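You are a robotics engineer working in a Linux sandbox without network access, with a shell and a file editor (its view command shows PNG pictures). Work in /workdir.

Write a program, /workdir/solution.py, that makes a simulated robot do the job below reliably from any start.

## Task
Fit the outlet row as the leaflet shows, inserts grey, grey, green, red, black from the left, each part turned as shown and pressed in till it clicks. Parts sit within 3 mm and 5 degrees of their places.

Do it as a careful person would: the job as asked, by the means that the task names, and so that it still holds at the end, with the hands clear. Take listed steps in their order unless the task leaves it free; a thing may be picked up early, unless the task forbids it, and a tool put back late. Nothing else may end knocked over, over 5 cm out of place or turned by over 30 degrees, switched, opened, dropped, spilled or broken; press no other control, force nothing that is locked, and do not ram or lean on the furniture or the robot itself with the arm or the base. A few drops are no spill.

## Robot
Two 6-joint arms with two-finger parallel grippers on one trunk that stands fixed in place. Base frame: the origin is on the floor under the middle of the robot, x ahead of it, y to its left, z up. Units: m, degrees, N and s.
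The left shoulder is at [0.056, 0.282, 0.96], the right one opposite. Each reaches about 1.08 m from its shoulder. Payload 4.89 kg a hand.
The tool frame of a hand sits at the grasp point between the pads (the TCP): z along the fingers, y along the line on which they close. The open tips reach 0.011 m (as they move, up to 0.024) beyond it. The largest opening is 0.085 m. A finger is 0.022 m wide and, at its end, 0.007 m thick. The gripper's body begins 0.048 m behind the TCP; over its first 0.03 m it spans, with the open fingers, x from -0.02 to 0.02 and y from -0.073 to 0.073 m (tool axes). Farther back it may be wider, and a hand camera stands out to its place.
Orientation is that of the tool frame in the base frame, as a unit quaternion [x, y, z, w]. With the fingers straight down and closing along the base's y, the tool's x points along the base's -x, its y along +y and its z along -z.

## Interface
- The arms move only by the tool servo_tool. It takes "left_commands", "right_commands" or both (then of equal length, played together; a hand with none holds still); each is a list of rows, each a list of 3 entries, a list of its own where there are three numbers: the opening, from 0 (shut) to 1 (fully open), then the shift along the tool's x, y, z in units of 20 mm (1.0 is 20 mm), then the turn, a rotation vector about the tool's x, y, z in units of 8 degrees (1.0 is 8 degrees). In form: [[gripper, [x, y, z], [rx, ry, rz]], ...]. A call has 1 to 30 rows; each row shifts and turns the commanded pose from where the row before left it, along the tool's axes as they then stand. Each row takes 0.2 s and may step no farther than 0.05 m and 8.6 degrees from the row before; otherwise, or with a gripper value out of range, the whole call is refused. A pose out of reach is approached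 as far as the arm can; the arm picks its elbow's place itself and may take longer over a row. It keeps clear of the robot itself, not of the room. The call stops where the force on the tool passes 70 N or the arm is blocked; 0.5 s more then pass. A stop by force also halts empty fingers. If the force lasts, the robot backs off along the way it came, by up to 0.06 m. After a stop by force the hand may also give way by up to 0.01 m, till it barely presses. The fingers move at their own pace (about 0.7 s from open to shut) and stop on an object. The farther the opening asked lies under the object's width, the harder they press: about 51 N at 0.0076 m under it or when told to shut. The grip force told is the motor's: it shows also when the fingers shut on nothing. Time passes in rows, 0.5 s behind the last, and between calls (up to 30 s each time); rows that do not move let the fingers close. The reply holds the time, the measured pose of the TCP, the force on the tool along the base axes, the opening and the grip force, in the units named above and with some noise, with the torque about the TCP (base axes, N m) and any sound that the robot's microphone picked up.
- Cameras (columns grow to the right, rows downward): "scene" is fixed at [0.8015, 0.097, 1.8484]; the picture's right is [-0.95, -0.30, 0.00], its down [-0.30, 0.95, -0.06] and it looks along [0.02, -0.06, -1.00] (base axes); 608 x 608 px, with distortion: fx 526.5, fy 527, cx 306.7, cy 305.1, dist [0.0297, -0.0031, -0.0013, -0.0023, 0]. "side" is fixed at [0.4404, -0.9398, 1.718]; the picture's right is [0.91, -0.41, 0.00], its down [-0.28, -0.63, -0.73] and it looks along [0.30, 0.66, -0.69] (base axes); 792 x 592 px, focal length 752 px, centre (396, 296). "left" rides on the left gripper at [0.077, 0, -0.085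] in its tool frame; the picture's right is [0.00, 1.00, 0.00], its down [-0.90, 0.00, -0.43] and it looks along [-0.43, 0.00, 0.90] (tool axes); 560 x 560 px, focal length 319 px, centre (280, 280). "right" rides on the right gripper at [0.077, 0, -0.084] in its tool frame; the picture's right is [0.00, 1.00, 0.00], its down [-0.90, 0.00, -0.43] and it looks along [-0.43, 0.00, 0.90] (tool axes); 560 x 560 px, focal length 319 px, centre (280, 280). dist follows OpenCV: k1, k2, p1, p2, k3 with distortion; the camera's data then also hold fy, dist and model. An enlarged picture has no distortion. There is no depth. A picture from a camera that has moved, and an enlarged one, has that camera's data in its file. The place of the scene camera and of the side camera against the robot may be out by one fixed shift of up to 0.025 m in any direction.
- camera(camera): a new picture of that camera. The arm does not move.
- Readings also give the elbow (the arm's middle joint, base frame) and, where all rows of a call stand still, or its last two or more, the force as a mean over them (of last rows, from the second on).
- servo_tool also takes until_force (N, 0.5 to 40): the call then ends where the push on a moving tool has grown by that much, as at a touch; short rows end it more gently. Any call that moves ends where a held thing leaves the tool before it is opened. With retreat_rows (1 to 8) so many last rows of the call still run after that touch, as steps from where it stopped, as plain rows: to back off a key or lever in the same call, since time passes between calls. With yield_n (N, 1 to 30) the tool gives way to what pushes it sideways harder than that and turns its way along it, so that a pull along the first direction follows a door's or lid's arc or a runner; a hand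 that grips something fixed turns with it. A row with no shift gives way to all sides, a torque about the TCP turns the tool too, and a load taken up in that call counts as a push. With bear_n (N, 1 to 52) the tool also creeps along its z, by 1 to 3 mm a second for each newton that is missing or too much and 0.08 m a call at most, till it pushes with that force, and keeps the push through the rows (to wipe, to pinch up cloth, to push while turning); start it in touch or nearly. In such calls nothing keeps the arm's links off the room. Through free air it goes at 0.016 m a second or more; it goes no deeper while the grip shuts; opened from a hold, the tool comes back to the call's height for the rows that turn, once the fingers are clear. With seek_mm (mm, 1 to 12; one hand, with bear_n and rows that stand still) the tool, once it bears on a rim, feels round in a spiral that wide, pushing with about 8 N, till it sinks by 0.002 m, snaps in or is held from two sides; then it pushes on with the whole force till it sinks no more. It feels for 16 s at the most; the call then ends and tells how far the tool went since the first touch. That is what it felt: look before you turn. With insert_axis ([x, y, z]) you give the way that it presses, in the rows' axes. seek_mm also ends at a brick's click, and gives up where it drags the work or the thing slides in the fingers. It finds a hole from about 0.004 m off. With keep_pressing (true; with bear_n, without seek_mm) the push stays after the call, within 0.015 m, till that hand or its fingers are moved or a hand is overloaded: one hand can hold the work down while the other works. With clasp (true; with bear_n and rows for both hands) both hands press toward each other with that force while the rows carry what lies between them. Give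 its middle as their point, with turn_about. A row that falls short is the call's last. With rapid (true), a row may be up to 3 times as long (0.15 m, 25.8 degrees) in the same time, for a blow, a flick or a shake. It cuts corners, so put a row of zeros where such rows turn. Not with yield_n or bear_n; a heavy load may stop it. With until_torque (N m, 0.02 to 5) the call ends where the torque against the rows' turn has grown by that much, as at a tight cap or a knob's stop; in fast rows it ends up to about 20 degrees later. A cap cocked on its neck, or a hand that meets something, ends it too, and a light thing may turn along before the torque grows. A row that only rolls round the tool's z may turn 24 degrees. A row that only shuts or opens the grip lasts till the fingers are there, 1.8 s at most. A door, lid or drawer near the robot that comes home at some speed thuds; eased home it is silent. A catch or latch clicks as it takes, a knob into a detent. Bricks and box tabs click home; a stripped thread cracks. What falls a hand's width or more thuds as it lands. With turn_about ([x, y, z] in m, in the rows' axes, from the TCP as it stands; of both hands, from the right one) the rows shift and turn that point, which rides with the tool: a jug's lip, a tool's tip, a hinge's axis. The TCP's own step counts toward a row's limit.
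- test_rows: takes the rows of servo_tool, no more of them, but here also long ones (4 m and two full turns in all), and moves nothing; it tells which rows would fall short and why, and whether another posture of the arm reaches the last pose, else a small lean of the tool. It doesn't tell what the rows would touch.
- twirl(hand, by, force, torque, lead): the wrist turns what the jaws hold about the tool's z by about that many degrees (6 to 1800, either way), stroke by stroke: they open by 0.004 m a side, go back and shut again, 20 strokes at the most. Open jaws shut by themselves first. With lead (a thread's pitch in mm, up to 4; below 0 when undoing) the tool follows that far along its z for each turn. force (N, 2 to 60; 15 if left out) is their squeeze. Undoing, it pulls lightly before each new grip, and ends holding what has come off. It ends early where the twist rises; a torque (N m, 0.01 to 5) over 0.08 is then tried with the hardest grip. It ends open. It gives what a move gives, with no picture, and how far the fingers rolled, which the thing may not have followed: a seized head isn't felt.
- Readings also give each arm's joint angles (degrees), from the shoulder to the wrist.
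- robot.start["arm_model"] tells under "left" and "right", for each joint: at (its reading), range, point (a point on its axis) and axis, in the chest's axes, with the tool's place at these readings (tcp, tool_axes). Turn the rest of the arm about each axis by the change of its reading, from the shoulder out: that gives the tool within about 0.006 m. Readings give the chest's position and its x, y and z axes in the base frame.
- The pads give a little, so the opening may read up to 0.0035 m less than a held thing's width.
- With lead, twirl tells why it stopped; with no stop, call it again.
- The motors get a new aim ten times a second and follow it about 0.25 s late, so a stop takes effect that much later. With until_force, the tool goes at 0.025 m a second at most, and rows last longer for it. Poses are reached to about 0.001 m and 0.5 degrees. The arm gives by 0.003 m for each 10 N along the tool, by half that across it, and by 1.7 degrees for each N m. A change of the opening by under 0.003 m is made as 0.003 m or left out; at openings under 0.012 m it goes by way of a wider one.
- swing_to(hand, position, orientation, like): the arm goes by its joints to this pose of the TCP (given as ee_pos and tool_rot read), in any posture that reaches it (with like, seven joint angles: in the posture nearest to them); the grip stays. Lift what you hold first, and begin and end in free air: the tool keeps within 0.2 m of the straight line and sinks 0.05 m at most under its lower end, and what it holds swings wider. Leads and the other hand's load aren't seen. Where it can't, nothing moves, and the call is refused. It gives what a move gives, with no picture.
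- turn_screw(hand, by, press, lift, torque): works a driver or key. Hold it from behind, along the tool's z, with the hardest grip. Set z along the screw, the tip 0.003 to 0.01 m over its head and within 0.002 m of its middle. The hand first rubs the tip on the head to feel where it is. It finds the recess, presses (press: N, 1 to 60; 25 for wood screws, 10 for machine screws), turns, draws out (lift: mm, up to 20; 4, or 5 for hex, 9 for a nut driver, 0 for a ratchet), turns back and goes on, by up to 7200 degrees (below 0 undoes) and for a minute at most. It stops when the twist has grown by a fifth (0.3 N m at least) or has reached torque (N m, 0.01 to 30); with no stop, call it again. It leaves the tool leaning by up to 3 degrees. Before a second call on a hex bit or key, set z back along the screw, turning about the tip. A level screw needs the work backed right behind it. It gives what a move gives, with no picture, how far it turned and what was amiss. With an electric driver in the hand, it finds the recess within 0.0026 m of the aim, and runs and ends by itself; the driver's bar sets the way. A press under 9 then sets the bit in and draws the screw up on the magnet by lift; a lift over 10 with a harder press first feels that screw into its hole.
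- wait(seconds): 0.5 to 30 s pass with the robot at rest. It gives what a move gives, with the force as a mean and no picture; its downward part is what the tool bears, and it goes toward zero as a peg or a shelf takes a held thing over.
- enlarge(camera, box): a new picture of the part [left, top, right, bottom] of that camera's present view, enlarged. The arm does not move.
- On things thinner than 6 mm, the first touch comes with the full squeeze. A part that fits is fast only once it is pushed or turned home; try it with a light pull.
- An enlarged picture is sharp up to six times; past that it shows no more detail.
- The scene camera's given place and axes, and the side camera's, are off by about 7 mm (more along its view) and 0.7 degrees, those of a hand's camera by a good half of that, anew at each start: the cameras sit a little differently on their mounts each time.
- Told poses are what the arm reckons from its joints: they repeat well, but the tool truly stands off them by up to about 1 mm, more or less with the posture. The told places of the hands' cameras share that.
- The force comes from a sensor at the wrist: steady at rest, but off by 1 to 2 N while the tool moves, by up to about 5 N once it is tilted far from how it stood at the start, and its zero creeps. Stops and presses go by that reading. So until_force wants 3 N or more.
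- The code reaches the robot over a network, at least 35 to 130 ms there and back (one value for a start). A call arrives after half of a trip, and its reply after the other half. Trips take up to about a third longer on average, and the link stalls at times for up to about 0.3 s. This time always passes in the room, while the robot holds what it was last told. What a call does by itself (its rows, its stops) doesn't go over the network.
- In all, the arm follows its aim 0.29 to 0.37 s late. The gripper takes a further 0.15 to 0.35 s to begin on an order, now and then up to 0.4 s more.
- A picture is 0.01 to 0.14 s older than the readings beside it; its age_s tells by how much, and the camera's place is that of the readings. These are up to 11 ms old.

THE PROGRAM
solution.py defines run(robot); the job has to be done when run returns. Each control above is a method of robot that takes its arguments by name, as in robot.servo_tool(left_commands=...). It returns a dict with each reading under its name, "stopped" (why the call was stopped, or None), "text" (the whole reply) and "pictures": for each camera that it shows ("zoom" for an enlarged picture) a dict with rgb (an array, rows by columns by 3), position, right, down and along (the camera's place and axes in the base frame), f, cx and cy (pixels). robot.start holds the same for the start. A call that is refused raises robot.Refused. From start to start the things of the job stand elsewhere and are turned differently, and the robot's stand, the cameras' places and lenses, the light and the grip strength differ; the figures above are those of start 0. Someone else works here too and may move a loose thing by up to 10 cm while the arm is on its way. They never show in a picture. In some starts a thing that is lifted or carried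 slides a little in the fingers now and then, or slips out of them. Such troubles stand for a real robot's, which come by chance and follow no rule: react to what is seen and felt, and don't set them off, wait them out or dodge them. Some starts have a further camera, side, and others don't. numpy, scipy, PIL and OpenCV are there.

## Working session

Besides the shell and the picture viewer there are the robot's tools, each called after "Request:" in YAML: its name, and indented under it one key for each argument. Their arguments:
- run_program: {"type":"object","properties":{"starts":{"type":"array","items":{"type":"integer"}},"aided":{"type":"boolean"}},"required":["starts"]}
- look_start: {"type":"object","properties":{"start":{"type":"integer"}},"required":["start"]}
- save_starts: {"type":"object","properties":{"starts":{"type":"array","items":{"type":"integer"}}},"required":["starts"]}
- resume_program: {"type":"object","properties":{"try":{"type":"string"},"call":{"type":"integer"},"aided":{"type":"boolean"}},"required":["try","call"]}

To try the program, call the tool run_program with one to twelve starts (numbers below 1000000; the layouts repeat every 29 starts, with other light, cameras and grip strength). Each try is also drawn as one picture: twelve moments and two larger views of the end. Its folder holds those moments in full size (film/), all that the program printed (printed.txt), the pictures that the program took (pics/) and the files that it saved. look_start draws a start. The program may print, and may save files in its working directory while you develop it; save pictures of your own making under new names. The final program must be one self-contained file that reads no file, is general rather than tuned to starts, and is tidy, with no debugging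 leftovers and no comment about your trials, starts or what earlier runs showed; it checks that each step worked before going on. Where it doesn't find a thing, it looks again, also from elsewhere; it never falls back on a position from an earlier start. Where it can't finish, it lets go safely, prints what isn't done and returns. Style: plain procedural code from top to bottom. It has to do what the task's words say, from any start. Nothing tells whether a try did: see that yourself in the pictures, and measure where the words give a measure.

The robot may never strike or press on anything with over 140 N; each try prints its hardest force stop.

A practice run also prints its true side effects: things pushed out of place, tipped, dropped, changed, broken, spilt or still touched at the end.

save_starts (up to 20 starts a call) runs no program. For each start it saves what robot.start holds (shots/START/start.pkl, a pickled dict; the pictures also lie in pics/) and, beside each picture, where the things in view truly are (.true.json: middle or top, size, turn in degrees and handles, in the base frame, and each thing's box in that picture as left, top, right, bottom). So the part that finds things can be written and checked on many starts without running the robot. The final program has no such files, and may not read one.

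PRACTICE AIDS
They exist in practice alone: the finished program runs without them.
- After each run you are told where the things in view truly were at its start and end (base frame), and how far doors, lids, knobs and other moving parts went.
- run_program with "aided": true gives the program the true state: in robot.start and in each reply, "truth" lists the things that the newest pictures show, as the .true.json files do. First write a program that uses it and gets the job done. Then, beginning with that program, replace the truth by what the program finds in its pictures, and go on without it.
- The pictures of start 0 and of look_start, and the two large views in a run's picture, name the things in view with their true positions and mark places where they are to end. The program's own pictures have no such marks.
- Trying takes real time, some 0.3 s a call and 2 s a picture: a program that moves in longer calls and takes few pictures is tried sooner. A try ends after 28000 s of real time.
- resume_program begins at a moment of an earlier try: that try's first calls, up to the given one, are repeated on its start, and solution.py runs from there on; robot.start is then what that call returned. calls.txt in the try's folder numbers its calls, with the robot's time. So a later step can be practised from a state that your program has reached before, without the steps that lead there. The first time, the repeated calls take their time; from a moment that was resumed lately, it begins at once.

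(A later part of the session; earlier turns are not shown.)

Request:
run_program:
  starts: [12,13,14,15,17,18]
  aided: true

```text
start 12: the program ran to its end; ended at 1681 s after 935 calls; force stops 0; side effects: none; picture: runs/040_start12/film.png
truly, at the start (base frame, m): flush box middle [0.967, 0.261, 0.762], turned -69.0 degrees; flush box middle [0.691, 0.112, 0.762], turned -90.0 degrees; flush box middle [0.708, -0.007, 0.762], turned -90.0 degrees; flush box middle [0.697, -0.102, 0.762], turned -97.0 degrees; flush box middle [0.936, -0.232, 0.762], turned -80.0 degrees; power insert middle [0.681, 0.212, 0.758], turned -1.0 degrees; power insert middle [0.869, 0.415, 0.758], turned -70.0 degrees; charger insert middle [0.824, 0.258, 0.758], turned -75.0 degrees; aerial insert middle [1.005, 0.39, 0.761], turned 12.0 degrees; data insert middle [0.694, 0.423, 0.758], turned -89.0 degrees; network jack middle [0.686, -0.175, 0.748], turned -101.0 degrees; network jack middle [0.721, -0.185, 0.748], turned -102.0 degrees; five-way frame middle [0.947, 0.011, 0.746], turned -91.0 degrees; power cover middle [0.725, -0.435, 0.747], turned -108.0 degrees; power cover middle [0.792, -0.311, 0.747], turned 16.0 degrees; charger cover middle [0.705, -0.291, 0.747], turned -95.0 degrees
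truly, at the end (base frame, m): flush box middle [0.82, 0.142, 0.772], turned -90.0 degrees; flush box middle [0.82, 0.071, 0.772], turned -90.0 degrees; flush box middle [0.82, 0.0, 0.772], turned 180.0 degrees; flush box middle [0.82, -0.071, 0.772], turned -90.0 degrees; flush box middle [0.82, -0.142, 0.772], turned -90.0 degrees; power insert middle [0.82, 0.142, 0.786], turned -90.0 degrees; power insert middle [0.82, 0.071, 0.786], turned -90.0 degrees; charger insert middle [0.82, 0.0, 0.786], turned -90.0 degrees; aerial insert middle [0.82, -0.071, 0.789], turned -90.0 degrees; data insert middle [0.82, -0.142, 0.786], turned -90.0 degrees; network jack middle [0.82, -0.132, 0.807], turned 90.0 degrees; network jack middle [0.82, -0.153, 0.807], turned 90.0 degrees; five-way frame middle [0.82, 0.0, 0.803], turned -90.0 degrees; power cover middle [0.82, 0.071, 0.805], turned -90.0 degrees; power cover middle [0.82, 0.142, 0.805], turned -90.0 degrees; charger cover middle [0.82, 0.0, 0.805], turned -90.0 degrees
The row is complete: every part clicked home.

start 13: the program ran to its end; ended at 1693 s after 940 calls; force stops 0; side effects: none; picture: runs/040_start13/film.png
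truly, at the start (base frame, m): flush box middle [0.957, 0.236, 0.762], turned -97.0 degrees; flush box middle [0.672, 0.11, 0.762], turned -83.0 degrees; flush box middle [0.697, 0.012, 0.762], turned -89.0 degrees; flush box middle [0.709, -0.08, 0.762], turned -91.0 degrees; flush box middle [0.949, -0.266, 0.762], turned -68.0 degrees; power insert middle [0.67, 0.235, 0.758], turned -13.0 degrees; power insert middle [0.785, 0.407, 0.758], turned -56.0 degrees; charger insert middle [0.836, 0.295, 0.758], turned -113.0 degrees; aerial insert middle [0.941, 0.415, 0.761], turned 5.0 degrees; data insert middle [0.681, 0.385, 0.758], turned -92.0 degrees; network jack middle [0.72, -0.148, 0.748], turned -99.0 degrees; network jack middle [0.701, -0.204, 0.748], turned -58.0 degrees; five-way frame middle [0.941, -0.014, 0.746], turned -92.0 degrees; power cover middle [0.73, -0.412, 0.747], turned -56.0 degrees; power cover middle [0.795, -0.321, 0.747], turned -11.0 degrees; charger cover middle [0.706, -0.297, 0.747], turned -103.0 degrees
truly, at the end (base frame, m): flush box middle [0.82, 0.142, 0.772], turned -90.0 degrees; flush box middle [0.82, 0.071, 0.772], turned -90.0 degrees; flush box middle [0.82, -0.071, 0.772], turned -90.0 degrees; flush box middle [0.82, 0.0, 0.772], turned -90.0 degrees; flush box middle [0.82, -0.142, 0.772], turned -90.0 degrees; power insert middle [0.82, 0.142, 0.786], turned -90.0 degrees; power insert middle [0.82, 0.071, 0.786], turned -90.0 degrees; charger insert middle [0.82, 0.0, 0.786], turned -90.0 degrees; aerial insert middle [0.82, -0.071, 0.789], turned -90.0 degrees; data insert middle [0.82, -0.142, 0.786], turned -90.0 degrees; network jack middle [0.82, -0.132, 0.807], turned -90.0 degrees; network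 jack middle [0.82, -0.153, 0.807], turned -90.0 degrees; five-way frame middle [0.82, 0.0, 0.803], turned -90.0 degrees; power cover middle [0.82, 0.071, 0.805], turned -90.0 degrees; power cover middle [0.82, 0.142, 0.805], turned -90.0 degrees; charger cover middle [0.82, 0.0, 0.805], turned -90.0 degrees
The row is complete: every part clicked home.

start 14: the program ran to its end; ended at 1532 s after 853 calls; force stops 0; side effects: none; picture: runs/040_start14/film.png
truly, at the start (base frame, m): flush box middle [0.949, 0.265, 0.762], turned -93.0 degrees; flush box middle [0.707, 0.099, 0.762], turned -85.0 degrees; flush box middle [0.692, -0.013, 0.762], turned -94.0 degrees; flush box middle [0.702, -0.112, 0.762], turned -90.0 degrees; flush box middle [0.935, -0.256, 0.762], turned -79.0 degrees; power insert middle [0.672, 0.202, 0.758], turned 2.0 degrees; power insert middle [0.852, 0.416, 0.758], turned -76.0 degrees; charger insert middle [0.831, 0.282, 0.758], turned -69.0 degrees; aerial insert middle [1.024, 0.371, 0.761], turned -31.0 degrees; data insert middle [0.713, 0.41, 0.758], turned -93.0 degrees; network jack middle [0.676, -0.171, 0.748], turned -98.0 degrees; network jack middle [0.714, -0.228, 0.748], turned -57.0 degrees; five-way frame middle [0.945, 0.003, 0.746], turned -88.0 degrees; power cover middle [0.722, -0.414, 0.747], turned -64.0 degrees; power cover middle [0.753, -0.29, 0.747], turned 15.0 degrees; charger cover middle [0.669, -0.299, 0.747], turned -84.0 degrees
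truly, at the end (base frame, m): flush box middle [0.82, 0.142, 0.772], turned -90.0 degrees; flush box middle [0.82, 0.071, 0.772], turned -90.0 degrees; flush box middle [0.82, 0.0, 0.772], turned -90.0 degrees; flush box middle [0.82, -0.071, 0.772], turned -90.0 degrees; flush box middle [0.82, -0.142, 0.772], turned -90.0 degrees; power insert middle [0.82, 0.142, 0.786], turned -90.0 degrees; power insert middle [0.82, 0.071, 0.786], turned -90.0 degrees; charger insert middle [0.82, 0.0, 0.786], turned -90.0 degrees; aerial insert middle [0.82, -0.071, 0.789], turned -90.0 degrees; data insert middle [0.82, -0.142, 0.786], turned -90.0 degrees; network jack middle [0.82, -0.132, 0.807], turned -90.0 degrees; network jack middle [0.82, -0.153, 0.807], turned -90.0 degrees; five-way frame middle [0.82, 0.0, 0.803], turned -90.0 degrees; power cover middle [0.82, 0.071, 0.805], turned -90.0 degrees; power cover middle [0.82, 0.142, 0.805], turned -90.0 degrees; charger cover middle [0.82, 0.0, 0.805], turned -90.0 degrees
The row is complete: every part clicked home.

start 15: the program ran to its end; ended at 1506 s after 848 calls; force stops 0; side effects: none; picture: runs/040_start15/film.png
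truly, at the start (base frame, m): flush box middle [0.931, 0.261, 0.762], turned -104.0 degrees; flush box middle [0.703, 0.11, 0.762], turned -92.0 degrees; flush box middle [0.697, -0.001, 0.762], turned -73.0 degrees; flush box middle [0.674, -0.104, 0.762], turned -93.0 degrees; flush box middle [0.953, -0.28, 0.762], turned -98.0 degrees; power insert middle [0.682, 0.291, 0.758], turned 19.0 degrees; power insert middle [0.814, 0.422, 0.758], turned -82.0 degrees; charger insert middle [0.816, 0.288, 0.758], turned -99.0 degrees; aerial insert middle [0.931, 0.366, 0.761], turned -20.0 degrees; data insert middle [0.675, 0.42, 0.758], turned -82.0 degrees; network jack middle [0.666, -0.196, 0.748], turned -96.0 degrees; network jack middle [0.72, -0.231, 0.748], turned -92.0 degrees; five-way frame middle [0.945, 0.003, 0.746], turned -93.0 degrees; power cover middle [0.682, -0.4, 0.747], turned -65.0 degrees; power cover middle [0.799, -0.275, 0.747], turned 2.0 degrees; charger cover middle [0.699, -0.285, 0.747], turned -85.0 degrees
truly, at the end (base frame, m): flush box middle [0.82, 0.142, 0.772], turned -90.0 degrees; flush box middle [0.82, 0.071, 0.772], turned -90.0 degrees; flush box middle [0.82, 0.0, 0.772], turned -90.0 degrees; flush box middle [0.82, -0.071, 0.772], turned -90.0 degrees; flush box middle [0.82, -0.142, 0.772], turned -90.0 degrees; power insert middle [0.82, 0.142, 0.786], turned -90.0 degrees; power insert middle [0.82, 0.071, 0.786], turned -90.0 degrees; charger insert middle [0.82, 0.0, 0.786], turned -90.0 degrees; aerial insert middle [0.82, -0.071, 0.789], turned 89.0 degrees; data insert middle [0.82, -0.142, 0.786], turned -90.0 degrees; network jack middle [0.82, -0.132, 0.807], turned -90.0 degrees; network jack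 middle [0.82, -0.153, 0.807], turned -90.0 degrees; five-way frame middle [0.82, 0.0, 0.803], turned -90.0 degrees; power cover middle [0.82, 0.071, 0.805], turned -90.0 degrees; power cover middle [0.82, 0.142, 0.805], turned -90.0 degrees; charger cover middle [0.82, 0.0, 0.805], turned -90.0 degrees
The row is complete: every part clicked home.

start 17: the program ran to its end; ended at 1467 s after 881 calls; force stops 0; side effects: none; picture: runs/040_start17/film.png
truly, at the start (base frame, m): flush box middle [0.947, 0.263, 0.762], turned -92.0 degrees; flush box middle [0.689, 0.153, 0.762], turned -95.0 degrees; flush box middle [0.697, 0.016, 0.762], turned -92.0 degrees; flush box middle [0.698, -0.106, 0.762], turned -79.0 degrees; flush box middle [0.926, -0.252, 0.762], turned -79.0 degrees; power insert middle [0.684, 0.271, 0.758], turned 17.0 degrees; power insert middle [0.857, 0.433, 0.758], turned -103.0 degrees; charger insert middle [0.836, 0.306, 0.758], turned -75.0 degrees; aerial insert middle [0.978, 0.384, 0.761], turned -4.0 degrees; data insert middle [0.685, 0.413, 0.758], turned -75.0 degrees; network jack middle [0.773, -0.252, 0.748], turned -85.0 degrees; network jack middle [0.666, -0.173, 0.748], turned -68.0 degrees; five-way frame middle [0.944, 0.012, 0.746], turned -89.0 degrees; power cover middle [0.679, -0.419, 0.747], turned -59.0 degrees; power cover middle [0.833, -0.243, 0.747], turned -18.0 degrees; charger cover middle [0.669, -0.309, 0.747], turned -94.0 degrees
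truly, at the end (base frame, m): flush box middle [0.82, 0.142, 0.772], turned -90.0 degrees; flush box middle [0.82, 0.071, 0.772], turned -90.0 degrees; flush box middle [0.82, 0.0, 0.772], turned -90.0 degrees; flush box middle [0.82, -0.071, 0.772], turned -90.0 degrees; flush box middle [0.82, -0.142, 0.772], turned -90.0 degrees; power insert middle [0.82, 0.142, 0.786], turned -90.0 degrees; power insert middle [0.82, 0.071, 0.786], turned -90.0 degrees; charger insert middle [0.82, 0.0, 0.786], turned -90.0 degrees; aerial insert middle [0.82, -0.071, 0.789], turned 90.0 degrees; data insert middle [0.82, -0.142, 0.786], turned -90.0 degrees; network jack middle [0.82, -0.132, 0.807], turned -89.0 degrees; network jack middle [0.82, -0.153, 0.807], turned -89.0 degrees; five-way frame middle [0.82, 0.0, 0.803], turned -90.0 degrees; power cover middle [0.82, 0.071, 0.805], turned -90.0 degrees; power cover middle [0.82, 0.142, 0.805], turned -90.0 degrees; charger cover middle [0.82, 0.0, 0.805], turned -91.0 degrees
The row is complete: every part clicked home.

start 18: the program ran to its end; ended at 1480 s after 837 calls; force stops 0; side effects: none; picture: runs/040_start18/film.png
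truly, at the start (base frame, m): flush box middle [0.923, 0.29, 0.762], turned -60.0 degrees; flush box middle [0.689, 0.091, 0.762], turned -99.0 degrees; flush box middle [0.707, -0.004, 0.762], turned -87.0 degrees; flush box middle [0.711, -0.107, 0.762], turned -87.0 degrees; flush box middle [0.926, -0.253, 0.762], turned -78.0 degrees; power insert middle [0.718, 0.223, 0.758], turned -28.0 degrees; power insert middle [0.866, 0.413, 0.758], turned -110.0 degrees; charger insert middle [0.819, 0.302, 0.758], turned -99.0 degrees; aerial insert middle [0.975, 0.397, 0.761], turned 12.0 degrees; data insert middle [0.677, 0.365, 0.758], turned -90.0 degrees; network jack middle [0.701, -0.178, 0.748], turned -96.0 degrees; network jack middle [0.649, -0.184, 0.748], turned -94.0 degrees; five-way frame middle [0.938, -0.009, 0.746], turned -91.0 degrees; power cover middle [0.738, -0.432, 0.747], turned -122.0 degrees; power cover middle [0.819, -0.289, 0.747], turned -23.0 degrees; charger cover middle [0.731, -0.288, 0.747], turned -110.0 degrees
truly, at the end (base frame, m): flush box middle [0.82, 0.142, 0.772], turned -90.0 degrees; flush box middle [0.82, 0.071, 0.772], turned -90.0 degrees; flush box middle [0.82, -0.071, 0.772], turned -90.0 degrees; flush box middle [0.82, -0.142, 0.772], turned -90.0 degrees; power insert middle [0.82, 0.142, 0.786], turned -90.0 degrees; power insert middle [0.82, 0.071, 0.786], turned -90.0 degrees; charger insert middle [0.82, 0.0, 0.786], turned -90.0 degrees; aerial insert middle [0.82, -0.071, 0.789], turned -90.0 degrees; data insert middle [0.82, -0.142, 0.786], turned -90.0 degrees; network jack middle [0.82, -0.132, 0.807], turned -90.0 degrees; network jack middle [0.82, -0.153, 0.807], turned -90.0 degrees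; five-way frame middle [0.82, 0.0, 0.803], turned -90.0 degrees; power cover middle [0.82, 0.071, 0.805], turned 90.0 degrees; power cover middle [0.82, 0.142, 0.805], turned -90.0 degrees; charger cover middle [0.82, 0.0, 0.805], turned -90.0 degrees; aerial cover middle [0.82, -0.071, 0.805], turned -90.0 degrees
The row is complete: every part clicked home.
```

```bash
cd /workdir; python dev/dstat.py 040 | cut -c1-260
```

```text
12 (12) END 18 fitted !66 37 the box is not where it was! . (664,32,762 s0) 
  DROP box [821.2 70.5 795.5] @121/53 . (820,70,773 s0) 
  DROP box [820.6 -72.0 765.6] @166/67 . (820,-72,773 s0) 
  DROP box [820.5 142.1 795.5] @207/81 . (820,140,803 s7) 
  DROP insert [821.4 -0.5 798.0] @353/114 . (821,-0,788 s0) 
  DROP insert [1007.1 389.7 824.6] @394/126 . (1010,387,758 s1) 
  DROP jack [819.6 -132.1 815.6] @478/145 . (696,-197,748 s90) roll !506 155 the fingers did not close on the jack! !510 155 the jack is not under the fingers! . (695,-201,748 s90) roll . (879,-278,748 s0) !588 177 the jack did not click! 
  DROP jack [818.8 -152.3 815.9] @597/178 . (752,-285,747 s90) roll 
  SLIP jack . (808,-253,748 s90) roll . (920,-298,748 s1) !700 209 the jack did not click! 
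  SLIP frame . (948,14,746 s0) 
  DROP cover [819.8 140.7 803.4] @787/231 . (820,142,806 s0) 
  DROP cover [820.2 69.7 813.1] @831/247 . (820,70,806 s0)
13 (13) END 18 fitted !67 38 the box is not where it was! . (666,16,762 s0) 
  DROP box [670.9 110.7 813.7] @124/53 . (671,112,762 s0) 
  DROP box [820.2 -141.9 781.8] @226/77 . (820,-142,773 s0) 
  DROP insert [714.8 208.1 813.3] @264/88 . (675,210,768 s60) roll 
  SLIP insert . (652,262,759 s1) 
  DROP insert [819.1 0.8 792.6] @383/120 . (820,1,788 s0) 
  DROP cover [812.7 -11.7 833.5] @532/152 none none . (814,71,802 s10) . . (753,-290,755 s161) roll . (820,-284,767 s90) roll . (680,-89,746 s0) 
  DROP cover [820.3 0.4 807.7] @726/214 . (820,0,806 s1) 
  DROP cover [820.4 -71.3 834.4] @762/225 . (953,-121,746 s179) roll !787 233 the arm does not get there! roll . (680,-120,746 s180) roll . (680,-120,767 s90) roll . (680,-120,746 s0)
14 (14) END 18 fitted !107 45 the box sits badly in the fingers! !115 46 the box is not where it was! . (716,75,762 s0) 
  DROP box [820.0 -142.0 755.5] @214/68 . (820,-142,773 s0) 
  DROP insert [770.3 162.7 814.1] @253/79 . (728,164,759 s0) drag 
  DROP insert [740.8 262.7 824.3] @393/107 . (752,404,759 s0) !418 118 the insert is not where it was! . (752,404,759 s0) !443 129 the insert is not where it was! . (752,404,759 s0) !468 140 the insert is not where it was! . (752,404,759 s0) !493 151 the inser
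  DROP jack [819.8 -131.7 808.7] @591/174 . (820,-132,815 s2) !690 195 the arm does not get there! 
  DROP cover [819.2 70.6 813.2] @710/198 . (820,71,806 s0) 
  DROP cover [820.2 -143.2 827.8] @797/217 . (820,-143,814 s5)
15 (15) END 18 fitted 
  DROP insert [818.9 142.6 814.4] @183/52 . (820,141,796 s15) 
  DROP insert [815.7 266.3 823.1] @238/69 . (812,262,758 s0) 
  DROP insert [817.4 75.3 823.6] @299/87 . (821,150,823 s0) 
  DROP insert [846.8 38.5 824.2] @359/103 none . none . . (909,149,780 s58) roll . (777,310,758 s0) 
  DROP insert [820.1 -142.5 798.1] @485/148 . (820,-142,788 s0) !555 163 the jack did not click! POP 
  DROP cover [816.6 72.7 833.5] @617/173 . (811,-22,816 s1) 
  DROP cover [819.4 71.7 802.9] @690/191 . (820,72,811 s11) . (820,72,805 s4) . (819,72,806 s0) 
  DROP cover [818.8 -70.7 828.9] @791/226 . (820,-70,806 s0)
17 (17) END 18 fitted !108 44 the box is not where it was! . (700,-12,762 s0) 
  DROP box [820.5 141.5 810.9] @159/58 . (850,168,814 s0) 
  DROP insert [819.8 140.9 798.4] @238/77 . (820,141,788 s0) 
  DROP insert [820.3 70.7 816.2] @281/92 . (820,70,788 s1) 
  DROP insert [820.4 -0.9 798.8] @355/110 . (820,-1,788 s0) 
  DROP insert [835.3 -33.4 822.5] @402/123 . . . (902,112,777 s16) 
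  DROP jack [819.8 -132.7 808.7] @508/154 . (820,-132,815 s0) 
  DROP cover [820.4 142.2 813.1] @602/178 . (819,141,814 s6) 
  DROP cover [722.7 -268.3 835.0] @664/198 . (739,-288,746 s179) roll . (681,-195,767 s90) roll . (681,-196,746 s1) relay 
  DROP cover [855.7 -184.8 833.6] @798/233 . (912,-216,746 s0)
18 (18) END 18 fitted 
  DROP insert [820.6 141.5 813.1] @190/53 . (821,140,795 s10) 
  DROP insert [819.3 -1.1 799.0] @297/81 . (820,-1,788 s0) 
  DROP cover [819.2 -288.2 834.9] @440/110 . (813,-284,747 s0) 
  DROP cover [806.9 -6.0 837.6] @491/124 . (692,-17,747 s179) roll . (681,-14,768 s90) roll . (680,-14,747 s1) !584 153 the fingers did not close on the cover! . (658,-100,747 s1) 
  DROP cover [776.1 -145.1 834.9] @639/167 . (722,-281,747 s180) roll . (721,-285,768 s90) roll . (721,-287,747 s1) 
  DROP cover [907.0 -382.0 834.8] @785/206 . (907,-383,748 s0)
```

```bash
cd /workdir && wc -l src/*.py && cat build.sh && cat dev/main.py && cat dev/hooks.py
```

```text
  231 src/a_model.py
  161 src/b_motion.py
  171 src/c_vision.py
  427 src/d_find.py
  405 src/e_handle.py
  182 src/f_fit.py
   62 src/g_run.py
 1639 total
#!/bin/bash
# build.sh dev/eN.py [snapfile]
cd /workdir
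cat src/*.py dev/hooks.py > solution.py
if [ -n "$2" ]; then python - "$2" >> solution.py <<'P'
import sys,base64,zlib,re
print("STATE=(%s,%r)"%(re.search(r'snap(\d+)',sys.argv[1]).group(1),base64.b64encode(zlib.compress(open(sys.argv[1],'rb').read())).decode()))
P
else echo "STATE=None" >> solution.py; fi
cat $1 >> solution.py
python -m pyflakes solution.py 2>/dev/null | grep -v -E "redefinition|imported but" ; python -c "import ast;ast.parse(open('solution.py').read())"

_run,_fit_next,_back_off=run,fit_next,back_off
STOP=99
def fit_next():
    if len(cell['fitted'])>=STOP: cell['to_do'].clear(); return
    step=cell['to_do'][0]; snap(str(step)); TAG[0]=str(step)
    try: _fit_next()
    except Trouble as t:
        dbg('TROUBLE',CALLS[0],len(LOG),t); raise
def back_off():
    try: _back_off()
    except Trouble as t:
        dbg('TROUBLE2',CALLS[0],len(LOG),t); raise
def print(*a,**k):
    import builtins
    if k or not a[0].startswith('Trouble'): builtins.print(*a,**k)
def run(robot):
    global begin,prepare
    robot=Counting(robot); VERB[0]=False; TAG[0]='prep'
    if STATE:
        begin=restore; prepare=lambda:None
    try: _run(robot)
    finally:
        dbg('END',len(cell['fitted']),'fitted'); save()

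# ======== development hooks
import pickle, copy
DBG=open('dbg.txt','w')
def dbg(*a):
    print(*a,file=DBG,flush=True)
LOG=[]; TAG=['']
_view_of=view_of
def view_of(picture,hand):
    LOG.append(dict(tag=TAG[0],cam=hand,pic=picture,read={k:v for k,v in cell['reply'].items() if k not in('pictures','truth')},mount=cell['mount'][hand].copy()))
    return _view_of(picture,hand)
_servo=servo
VERB=[True]
def servo(hand,poses,**o):
    try:
        return _servo(hand,poses,**o)
    finally:
        r=cell['reply'];m,ro=offset(poses[-1],tool(hand));A=poses[-1][:3,:3]
        extra=[l[:260] for l in r['text'].split('\n') if not l.startswith(('left_','right_','chest','time_s','left joints','right joints'))]
        extra=[l for l in extra if not l.startswith('heard: snap')]
        extra=[('TOUCH' if 'as was asked' in l and 'heard' not in l else l) for l in extra]
        if VERB[0] or [e for e in extra if e!='TOUCH']: dbg(f"   {CALLS[0]} {r['time_s']:.0f}s {hand[0]}",vec(tool(hand)[:3,3]),*(('e',vec(A@m),vec(A@ro)) if not o else ()),'F',vec(r[hand+'_ft_force']),'w',round(opening(hand),1),round(r[hand+'_gripper_force']),*(o.items() if o else ()),*extra)
def vec(v,n=1): return '['+' '.join(f'{a:.{n}f}' for a in v)+']'
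def save():
    pickle.dump(LOG,open('log.pkl','wb'))
def fmt(p): return f"{vec(p[:3,3])} yaw {heading(p):.1f}"+(f" tilt {vec(np.degrees(p[:2,2]))}" if p[2,2]<.99999 else '')

def note(*a): dbg(' ',*a)
def true_of(part,things=None):
    T=things or TRUTH[0]
    c=[t for t in T if part['kind'] in t['name']]
    if not c: return ''
    t=min(c,key=lambda t:np.hypot(t['centre'][0]*1000-part['pose'][0,3],t['centre'][1]*1000-part['pose'][1,3]))
    return f"{t['name']} d {np.round(part['pose'][:2,3]-np.multiply(t['centre'][:2],1000),1)} dyaw {(heading(part['pose'])-t['yaw']+180)%360-180:.1f}"
TRUTH=[[]]
import base64,zlib
CALLS=[0]
class Counting:
    def __init__(s,r): s._r=r; s.start=r.start; s.Refused=r.Refused
    def __getattr__(s,n):
        f=getattr(s._r,n)
        def g(*a,**k):
            x=f(*a,**k); CALLS[0]+=1
            if x.get('truth'):
                t=x['truth']; TRUTH[0]=t['things'] if isinstance(t,dict) else t
            return x
        return g
def snap(name=''):
    d={k:v for k,v in cell.items() if k not in('robot','reply','start')}
    st=dict(cell['start']); st['pictures']={h:{**st['pictures'][h],'rgb':np.zeros((560,1,1),np.uint8)} for h in SIDE}; st.pop('truth',None)
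    d['start']=st; d['reply']={k:v for k,v in cell['reply'].items() if k not in('pictures','truth')}
    pickle.dump(d,open(f'snap{CALLS[0]}.pkl','wb')); dbg('SNAP',CALLS[0],name)
def restore(robot):
    cell.clear(); cell.update(pickle.loads(zlib.decompress(base64.b64decode(STATE[1])))); cell['robot']=robot; CALLS[0]=STATE[0]
def show_truth(name,near=None):
    for t in TRUTH[0]:
        if name in t['name'] and (near is None or np.hypot(t['centre'][0]*1000-near[0,3],t['centre'][1]*1000-near[1,3])<40): dbg('  TRUE',t['name'],t['centre'],t['yaw'],t['tilt'],t['foot_top_z'])
```

```bash
cd /workdir && cat src/a_model.py src/b_motion.py
```

```text
"""Fit the outlet row as the leaflet shows: boxes, inserts, jacks, frame, covers.

Lengths are in mm and angles in degrees; poses are 4 x 4 matrices in the base frame.
A part's origin is the middle of its underside and its x runs along the finished row.
"""
import itertools
import re
from collections import Counter

import cv2
import numpy as np
from numpy.linalg import inv, norm
from scipy.optimize import least_squares
from scipy.spatial.transform import Rotation


# ---------------------------------------------------------------- poses

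def shift(x=0.0, y=0.0, z=0.0):
    pose = np.eye(4)
    pose[:3, 3] = x, y, z
    return pose


def twist(move, rotation):
    pose = shift(*move)
    pose[:3, :3] = Rotation.from_rotvec(rotation, degrees=True).as_matrix()
    return pose


def turn(x=0.0, y=0.0, z=0.0):
    return twist((0, 0, 0), (x, y, z))


def placed(pose, points):
    return np.asarray(points, float) @ pose[:3, :3].T + pose[:3, 3]


def offset(start, end):
    """Shift and rotation vector from one pose to another, in the first one's axes."""
    step = inv(start) @ end
    return step[:3, 3], Rotation.from_matrix(step[:3, :3]).as_rotvec(degrees=True)


def heading(pose):
    return np.degrees(np.arctan2(pose[1, 0], pose[0, 0]))


def slant(pose):
    return np.degrees(np.arccos(np.clip(pose[2, 2], -1, 1)))


def level(pose):
    """The level pose at the same place that is headed like the most nearly level of the pose's axes."""
    x, y, _ = pose[:3, np.abs(pose[2, :3]).argmin()]
    return shift(*pose[:3, 3]) @ turn(z=np.degrees(np.arctan2(y, x)))


def apart(a, b):
    return norm(a[:2, 3] - b[:2, 3])


def block(xs, ys, zs):
    return np.array(list(itertools.product(xs, ys, zs)), float)


# ---------------------------------------------------------------- the parts
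# An edge sample is x, y, z, the outward normal's x and y, a tone and a wall. The tone is 1 where
# the outside is the brighter, -1 where it is the darker and 0 where it may be either. A wall is
# the height of the face below the edge (below 0 in a hole): where it shows, its foot is the outline.

def rectangle(width, depth, z, tone, x=0.0, y=0.0):
    samples = []
    for nx, ny in ((1, 0), (0, 1), (-1, 0), (0, -1)):
        side = depth if nx else width
        for s in np.linspace(-0.42, 0.42, int(np.clip(side / 4, 3, 40))) * side:
            samples.append([x + nx * width / 2 - ny * s, y + ny * depth / 2 + nx * s, z, nx, ny, tone, 0])
    return np.array(samples)


def circle(diameter, z, tone, x=0.0, y=0.0):
    angles = np.linspace(0, 2 * np.pi, 12 if diameter < 20 else 24, endpoint=False)
    return np.array([[x + np.cos(a) * diameter / 2, y + np.sin(a) * diameter / 2, z,
                      np.cos(a), np.sin(a), tone, 0] for a in angles])


def uprights(width, depth, low, high):
    """The edges that run up a block's corners; they have no outward normal."""
    heights = np.linspace(low, high, max(3, int((high - low) / 4)) + 2)[1:-1]
    return np.pad(block((-width / 2, width / 2), (-depth / 2, depth / 2), heights), ((0, 0), (0, 4)))


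def tangents(edges):
    return np.c_[-edges[:, 4], edges[:, 3], ~edges[:, 3:5].any(1)]


def both(shape, *size, x=0.0, y=0.0):
    return np.vstack([shape(*size, x, y), shape(*size, -x, -y)])


def moved(edges, x=0.0, z=0.0):
    return edges + [x, 0, z, 0, 0, 0, 0]


def walled(edges, wall):
    return edges + [0, 0, 0, 0, 0, 0, wall]


SLOT_X = [-142.0, -71.0, 0.0, 71.0, 142.0]
POCKET_X = [-10.5, 10.5]
ROW = ["grey", "grey", "green", "red", "black"]
PANEL_TOP = 51.7
STEPS = ([("box", None, SLOT_X[slot]) for slot in (2, 1, 3, 0, 4)]
         + [("insert", colour, x) for colour, x in zip(ROW, SLOT_X)]
         + [("jack", None, SLOT_X[4] + x) for x in POCKET_X]
         + [("frame", None, 0.0)]
         + [("cover", colour, x) for colour, x in zip(ROW, SLOT_X)])
# The panel's top plate, as strips (x, y, width, depth) round its five openings.
STRIPS = ([(x, 0, 31, 110) for x in (-189.5, 189.5)] + [(x + 35.5, 0, 7, 110) for x in SLOT_X[:-1]]
          + [(0, y, 410, 23) for y in (-43.5, 43.5)])

BOARD = np.vstack([rectangle(409.8, 110.1, PANEL_TOP, -1),
                   both(circle, 7.5, PANEL_TOP, 1, x=195, y=45),
                   both(circle, 7.5, PANEL_TOP, 1, x=195, y=-45)])
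OPENING = rectangle(63.9, 63.9, PANEL_TOP, 1)

SIZE = {"panel": (410, 110, PANEL_TOP), "box": (69.3, 69.3, 44), "insert": (69, 69, 36.6),
        "jack": (15, 17, 16.2), "frame": (367, 83, 12.4), "cover": (55, 55, 13.3)}
OUTLINE = {
    "panel": np.vstack([BOARD] + [moved(OPENING, x) for x in SLOT_X]),
    "box": np.vstack([rectangle(68.9, 68.9, 44, 0), rectangle(57.2, 57.2, 44, 0)]),
    "insert": np.vstack([rectangle(68.9, 68.9, 27.7, 0), rectangle(55.5, 55.5, 27.7, 1),
                         both(rectangle, 14, 3, 27.7, 1, y=31), both(rectangle, 3, 14, 27.7, 1, x=31)]),
    "jack": np.vstack([rectangle(15, 17, 16.2, 0), rectangle(11.7, 9.1, 16.2, 1)]),
    "frame": np.vstack([rectangle(366.6, 82.3, 12.4, 0)] + [rectangle(56.2, 56.2, 12.4, 0, x) for x in SLOT_X]),
    "cover": walled(rectangle(54.8, 54.8, 13.3, -1), 13.3)}
# What tells a part's top from its other sides, tells the inserts and their covers apart and shows how they are turned.
MARKS = {
    "box": {None: rectangle(68.9, 68.9, 44, 0)},
    "jack": {None: rectangle(11.7, 9.1, 16.2, 1)},
    "frame": {None: OUTLINE["frame"]},
    "insert": {"grey": both(circle, 6, 30.3, 1, x=9.5),
               "green": both(rectangle, 11.6, 4.4, 37, 1, y=9),
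               "red": both(circle, 6.7, 41.8, 1, x=12.5),
               "black": both(rectangle, 15.4, 17.4, 36.4, 0, x=10.5)},
    "cover": {"grey": np.vstack([both(circle, 5.9, 2.2, 1, x=9.5), walled(circle(36, 13.3, 1), -5.5)]),
              "green": walled(both(rectangle, 14.8, 7.9, 13.3, 1, y=9), -1.7),
              "red": walled(both(circle, 14, 13.3, 1, x=12.5), -5.5),
              "black": walled(both(rectangle, 17, 19, 13.3, 1, x=10.5), -5.5)}}
# For parts that lie any way up: the blocks (width, depth, bottom, top) they are made of, and their edges all round.
SOLIDS = {"box": [(57, 57, 0, 4), (63, 63, 4, 42), (69, 69, 42, 44)],
          "insert": [(44, 44, 0, 5), (49.6, 49.6, 5, 25.7), (69, 69, 25.7, 27.7), (44.5, 44.5, 27.7, 36.6)],
          "jack": [(12.7, 14.7, 0, 2), (15, 17, 2, 16.2)],
          "frame": [(366.6, 82.3, 0, 12.4)], "cover": [(54.8, 54.8, 0, 13.3)]}
HOLLOW = rectangle(47, 47, 0, 1)
UNDERSIDE = {
    "box": [rectangle(57, 57, 0, 0), rectangle(63, 63, 4, 0), uprights(63, 63, 4, 42), rectangle(69, 69, 42, 0)],
    "insert": [rectangle(44, 44, 0, 0), rectangle(49.6, 49.6, 5, 0), uprights(49.6, 49.6, 5, 25.7),
               rectangle(69, 69, 25.7, 0), rectangle(44.5, 44.5, 36.6, 0)],
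    "jack": [rectangle(12.7, 14.7, 0, 0), rectangle(15, 17, 2, 0), uprights(15, 17, 2, 16.2)],
    "frame": [moved(OUTLINE["frame"], z=-12.4)],
    "cover": [rectangle(54.8, 54.8, 0, 0), uprights(54.8, 54.8, 0, 13.3), HOLLOW]}
WIRE = {kind: np.vstack([OUTLINE[kind], *UNDERSIDE[kind]]) * (1, 1, 1, 1, 1, 0, 0) for kind in SOLIDS}


def facing(kind, eyes):
    """Which of its edge samples a part does not itself hide, for each eye given in the part's frame."""
    points = WIRE[kind][:, :3]
    rays, free = eyes[..., None, :] - points + 1e-6, True
    for width, depth, low, high in SOLIDS[kind]:
        walls = [(corner - points) / rays for corner in np.add([(-width / 2, -depth / 2, low), (width / 2, depth / 2, high)], [[0.5], [-0.5]])]
        free &= np.maximum(np.minimum(*walls).max(-1), 0) > np.maximum(*walls).min(-1)
    return free


def middle_of(kind, pose):
    return placed(pose, (0, 0, SIZE[kind][2] / 2))


def tipped(part):
    return slant(part["pose"]) > 35 and part["kind"] != "frame"


def lowest(kind, pose):
    """The height of a part's lowest corner."""
    return min(placed(pose, block((-width / 2, width / 2), (-depth / 2, depth / 2), (low, high)))[:, 2].min()
               for width, depth, low, high in SOLIDS[kind])


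def edges_of(part):
    kind, colour = part["kind"], part["colour"]
    return np.vstack([OUTLINE[kind], MARKS[kind][colour]]) if colour else OUTLINE[kind]


def corners_of(part):
    width, depth, height = SIZE[part["kind"]]
    return placed(part["pose"], block((-width / 2, width / 2), (-depth / 2, depth / 2), (0, height)))


# ---------------------------------------------------------------- the hands

SIDE = {"left": 1, "right": -1}
OTHER = {"left": "right", "right": "left"}
DOWN = turn(y=180)
FULL_OPENING = 85.0
LENS = np.array([77.0, 0.0, -85.0])
LENS_AXIS = np.array([-0.43, 0.0, 0.903])


def tip(opening):
    """How far the fingertips reach beyond the TCP."""
    return np.interp(opening, (0, 22, 45, 55, 69, 80, 85), (24.3, 24.4, 22.3, 20.5, 17.2, 13.3, 11.0))


def hand_blocks(opening):
    """Convex pieces of the fingers and the palm, as corner points in the tool frame."""
    inner, end = opening / 2, tip(opening)
    pieces = [block((-20, 20), (-38, 38), (-80, -53))]
    for side in (1, -1):
        knuckle = block((-14, 14), (side * (inner + 3), side * (inner + 31)), (end - 58, end - 46))
        pieces += [block((-11, 11), (side * inner, side * (inner + 8)), (end - 38, end)),
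                   np.vstack([knuckle, block((-11, 11), (side * inner, side * (inner + 8)), (end - 11,))]),
                   np.vstack([knuckle, block((-20, 20), (side * 10, side * 68), (-80,))])]
    return pieces


def hand_points(opening):
    """Points all over the hand, its camera and wrist included, in the tool frame."""
    pieces = hand_blocks(opening) + [block((62, 92), (-20, 20), (-105, -78)), block((-65, 40), (-38, 38), (-110, -80)),
                                     block((-42, 42), (-42, 42), (-285, -110))]
    return np.vstack([np.linspace(a, b, 9) for piece in pieces for a, b in itertools.combinations(piece, 2)])

# ---------------------------------------------------------------- moving

class Trouble(Exception):
    """A step did not go as it should."""


class Gone(Trouble):
    """A part was looked for everywhere in vain, so that it is no use trying again."""


cell = {}


def begin(robot):
    cell.clear()
    cell.update(robot=robot, start=robot.start, reply=robot.start, jaws={}, mount={}, lens={}, panel={}, bench={}, leaflet={},
                to_do=list(STEPS), loose=[], fitted=[], load=None, lost=None, bumps=[], latched=False)
    for hand in SIDE:
        cell["jaws"][hand] = FULL_OPENING
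        cell["mount"][hand] = np.eye(4)
        cell["lens"][hand] = inv(tool(hand)) @ told_lens(robot.start["pictures"][hand])


def ask(control, **arguments):
    """Call the robot, and listen whether the part in work snaps in or pops out again."""
    try:
        reply = getattr(cell["robot"], control)(**arguments)
    except cell["robot"].Refused as refusal:
        raise Trouble(f"the robot refused a call: {refusal}")
    for row in reply["text"].split("\n"):
        for sound in re.findall("snap|click|pop", row) if row.startswith("heard") else []:
            cell["latched"] = sound != "pop"
    return reply


def tool(hand):
    pose = shift(*np.multiply(cell["reply"][hand + "_ee_pos"], 1000))
    pose[:3, :3] = Rotation.from_quat(cell["reply"][hand + "_tool_rot"]).as_matrix()
    return pose


def opening(hand):
    return cell["reply"][hand + "_grip_width"] * 1000


def holding(hand):
    return cell["reply"][hand + "_gripper_force"] > 5 and opening(hand) > 5


def joints_for(hand, pose, angles=None):
    """Joint angles that reach the pose with the elbow still bent and the forearm well above the tool, or None."""
    model = cell["start"]["arm_model"][hand]
    chest = shift(*np.multiply(cell["start"]["chest position"], 1000))
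    axes, points = np.array(model["axis"]), np.array(model["point"]) * 1000
    home = shift(*np.multiply(model["tcp"], 1000))
    home[:3, :3] = np.transpose(model["tool_axes"])
    low, high = np.transpose(model["range"])
    angles = np.array(model["at"] if angles is None else angles, float)
    for _ in range(25):
        link, lines, pivots = chest, [], []
        turns = Rotation.from_rotvec(axes * (angles - model["at"])[:, None], degrees=True).as_matrix()
        for axis, point, rotation in zip(axes, points, turns):
            lines.append(link[:3, :3] @ axis)
            pivots.append(placed(link, point))
            joint = shift(*(point - rotation @ point))
            joint[:3, :3] = rotation
            link = link @ joint
        now = link @ home
        spin = Rotation.from_matrix(pose[:3, :3] @ now[:3, :3].T).as_rotvec()
        error = np.r_[pose[:3, 3] - now[:3, 3], 300 * spin]
        if norm(error) < 0.5:
            sound = angles[3] > 14 and abs(angles[6]) < high[6] - 5 and pivots[4][2] > pose[2, 3] + 95
            return angles if sound else None
        slope = np.hstack([np.cross(lines, now[:3, 3] - np.array(pivots)), 300 * np.array(lines)]).T
        step = np.degrees(slope.T @ np.linalg.solve(slope @ slope.T + 10 * np.eye(6), error))
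        angles = np.clip(angles + step * min(1, 25 / np.abs(step).max()), low, high)
    return None


def reachable(hand, *poses):
    return all(joints_for(hand, pose) is not None for pose in poses)


def servo(hand, poses, **options):
    """Play one row for each pose. Tells whether a force that was asked for ended the call."""
    rows = []
    for last, pose in zip([tool(hand)] + poses, poses):
        move, rotation = offset(last, pose)
        rows.append([cell["jaws"][hand] / FULL_OPENING, (move / 20).tolist(), (rotation / 8).tolist()])
    cell["reply"] = ask("servo_tool", **{hand + "_commands": rows}, **options)
    stop = cell["reply"]["stopped"] or ""
    if "left the tool" in stop:
        if cell["load"]:
            raise slipped()
    elif stop and "as was asked" not in stop and "bear_n" not in options:
        raise Trouble(stop)
    return "as was asked" in stop


def line(start, end, step=40.0):
    """Evenly spaced poses after start up to end; the wrist turns through the base's heading."""
    swing = heading(end @ DOWN) - heading(start @ DOWN)
    lean = Rotation.from_matrix((turn(z=swing) @ start)[:3, :3].T @ end[:3, :3]).as_rotvec(degrees=True)
    way = end[:3, 3] - start[:3, 3]
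    count = max(1, int(np.ceil(max(norm(way) / step, (abs(swing) + norm(lean)) / 8))))
    poses = []
    for share in np.arange(1, count + 1) / count:
        pose = turn(z=swing * share) @ start @ turn(*lean * share)
        pose[:3, 3] = start[:3, 3] + way * share
        poses.append(pose)
    return poses


def go(hand, *stations, jaws=None, step=40.0):
    """Move through free air by way of the stations and come to rest at the last."""
    if jaws is not None:
        cell["jaws"][hand] = float(np.clip(jaws, 0, FULL_OPENING))
    poses = [tool(hand)]
    for station in stations:
        poses += line(poses[-1], station, step)
    poses = poses[1:] + [poses[-1]]
    for first in range(0, len(poses), 30):
        servo(hand, poses[first:first + 30])


def set_jaws(hand, jaws):
    cell["jaws"][hand] = float(np.clip(jaws, 0, FULL_OPENING))
    servo(hand, [tool(hand)] * 3)


def line_up(hand, goal, within=0.8, twisted=0.8):
    """Go to a pose nearby and take out the error that the arm leaves over."""
    go(hand, goal, step=25)
    for _ in range(5):
        move, rotation = offset(tool(hand), goal)
        miss = goal[:3, :3] @ move
        if norm(miss[:2]) < within and abs(miss[2]) < 1.5 and norm(rotation[:2]) < 0.7 and abs(rotation[2]) < twisted:
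            return
        go(hand, tool(hand) @ twist(move * (0.7 if norm(move) < 1 else 1), rotation))
    if norm(offset(tool(hand), goal)[0]) > 3:
        raise Trouble("the arm does not get there")


def sink(hand, depth, force=4.0, step=2.0, up=(0, 0, 1)):
    """Move down by the depth, or till the force is met; tells whether it was."""
    end = shift(*np.multiply(up, -depth)) @ tool(hand)
    return servo(hand, line(tool(hand), end, max(step, depth / 29)), until_force=force)


def rise(hand, height, jaws=None):
    """Go straight up, also out of a push that the arm has given way to."""
    goal = tool(hand)[2, 3] + height
    for _ in range(3):
        if goal - tool(hand)[2, 3] > 3:
            go(hand, shift(z=goal - tool(hand)[2, 3]) @ tool(hand), jaws=jaws, step=25)


def park_pose(hand):
    return shift(520, SIDE[hand] * 430, 1000) @ DOWN
```

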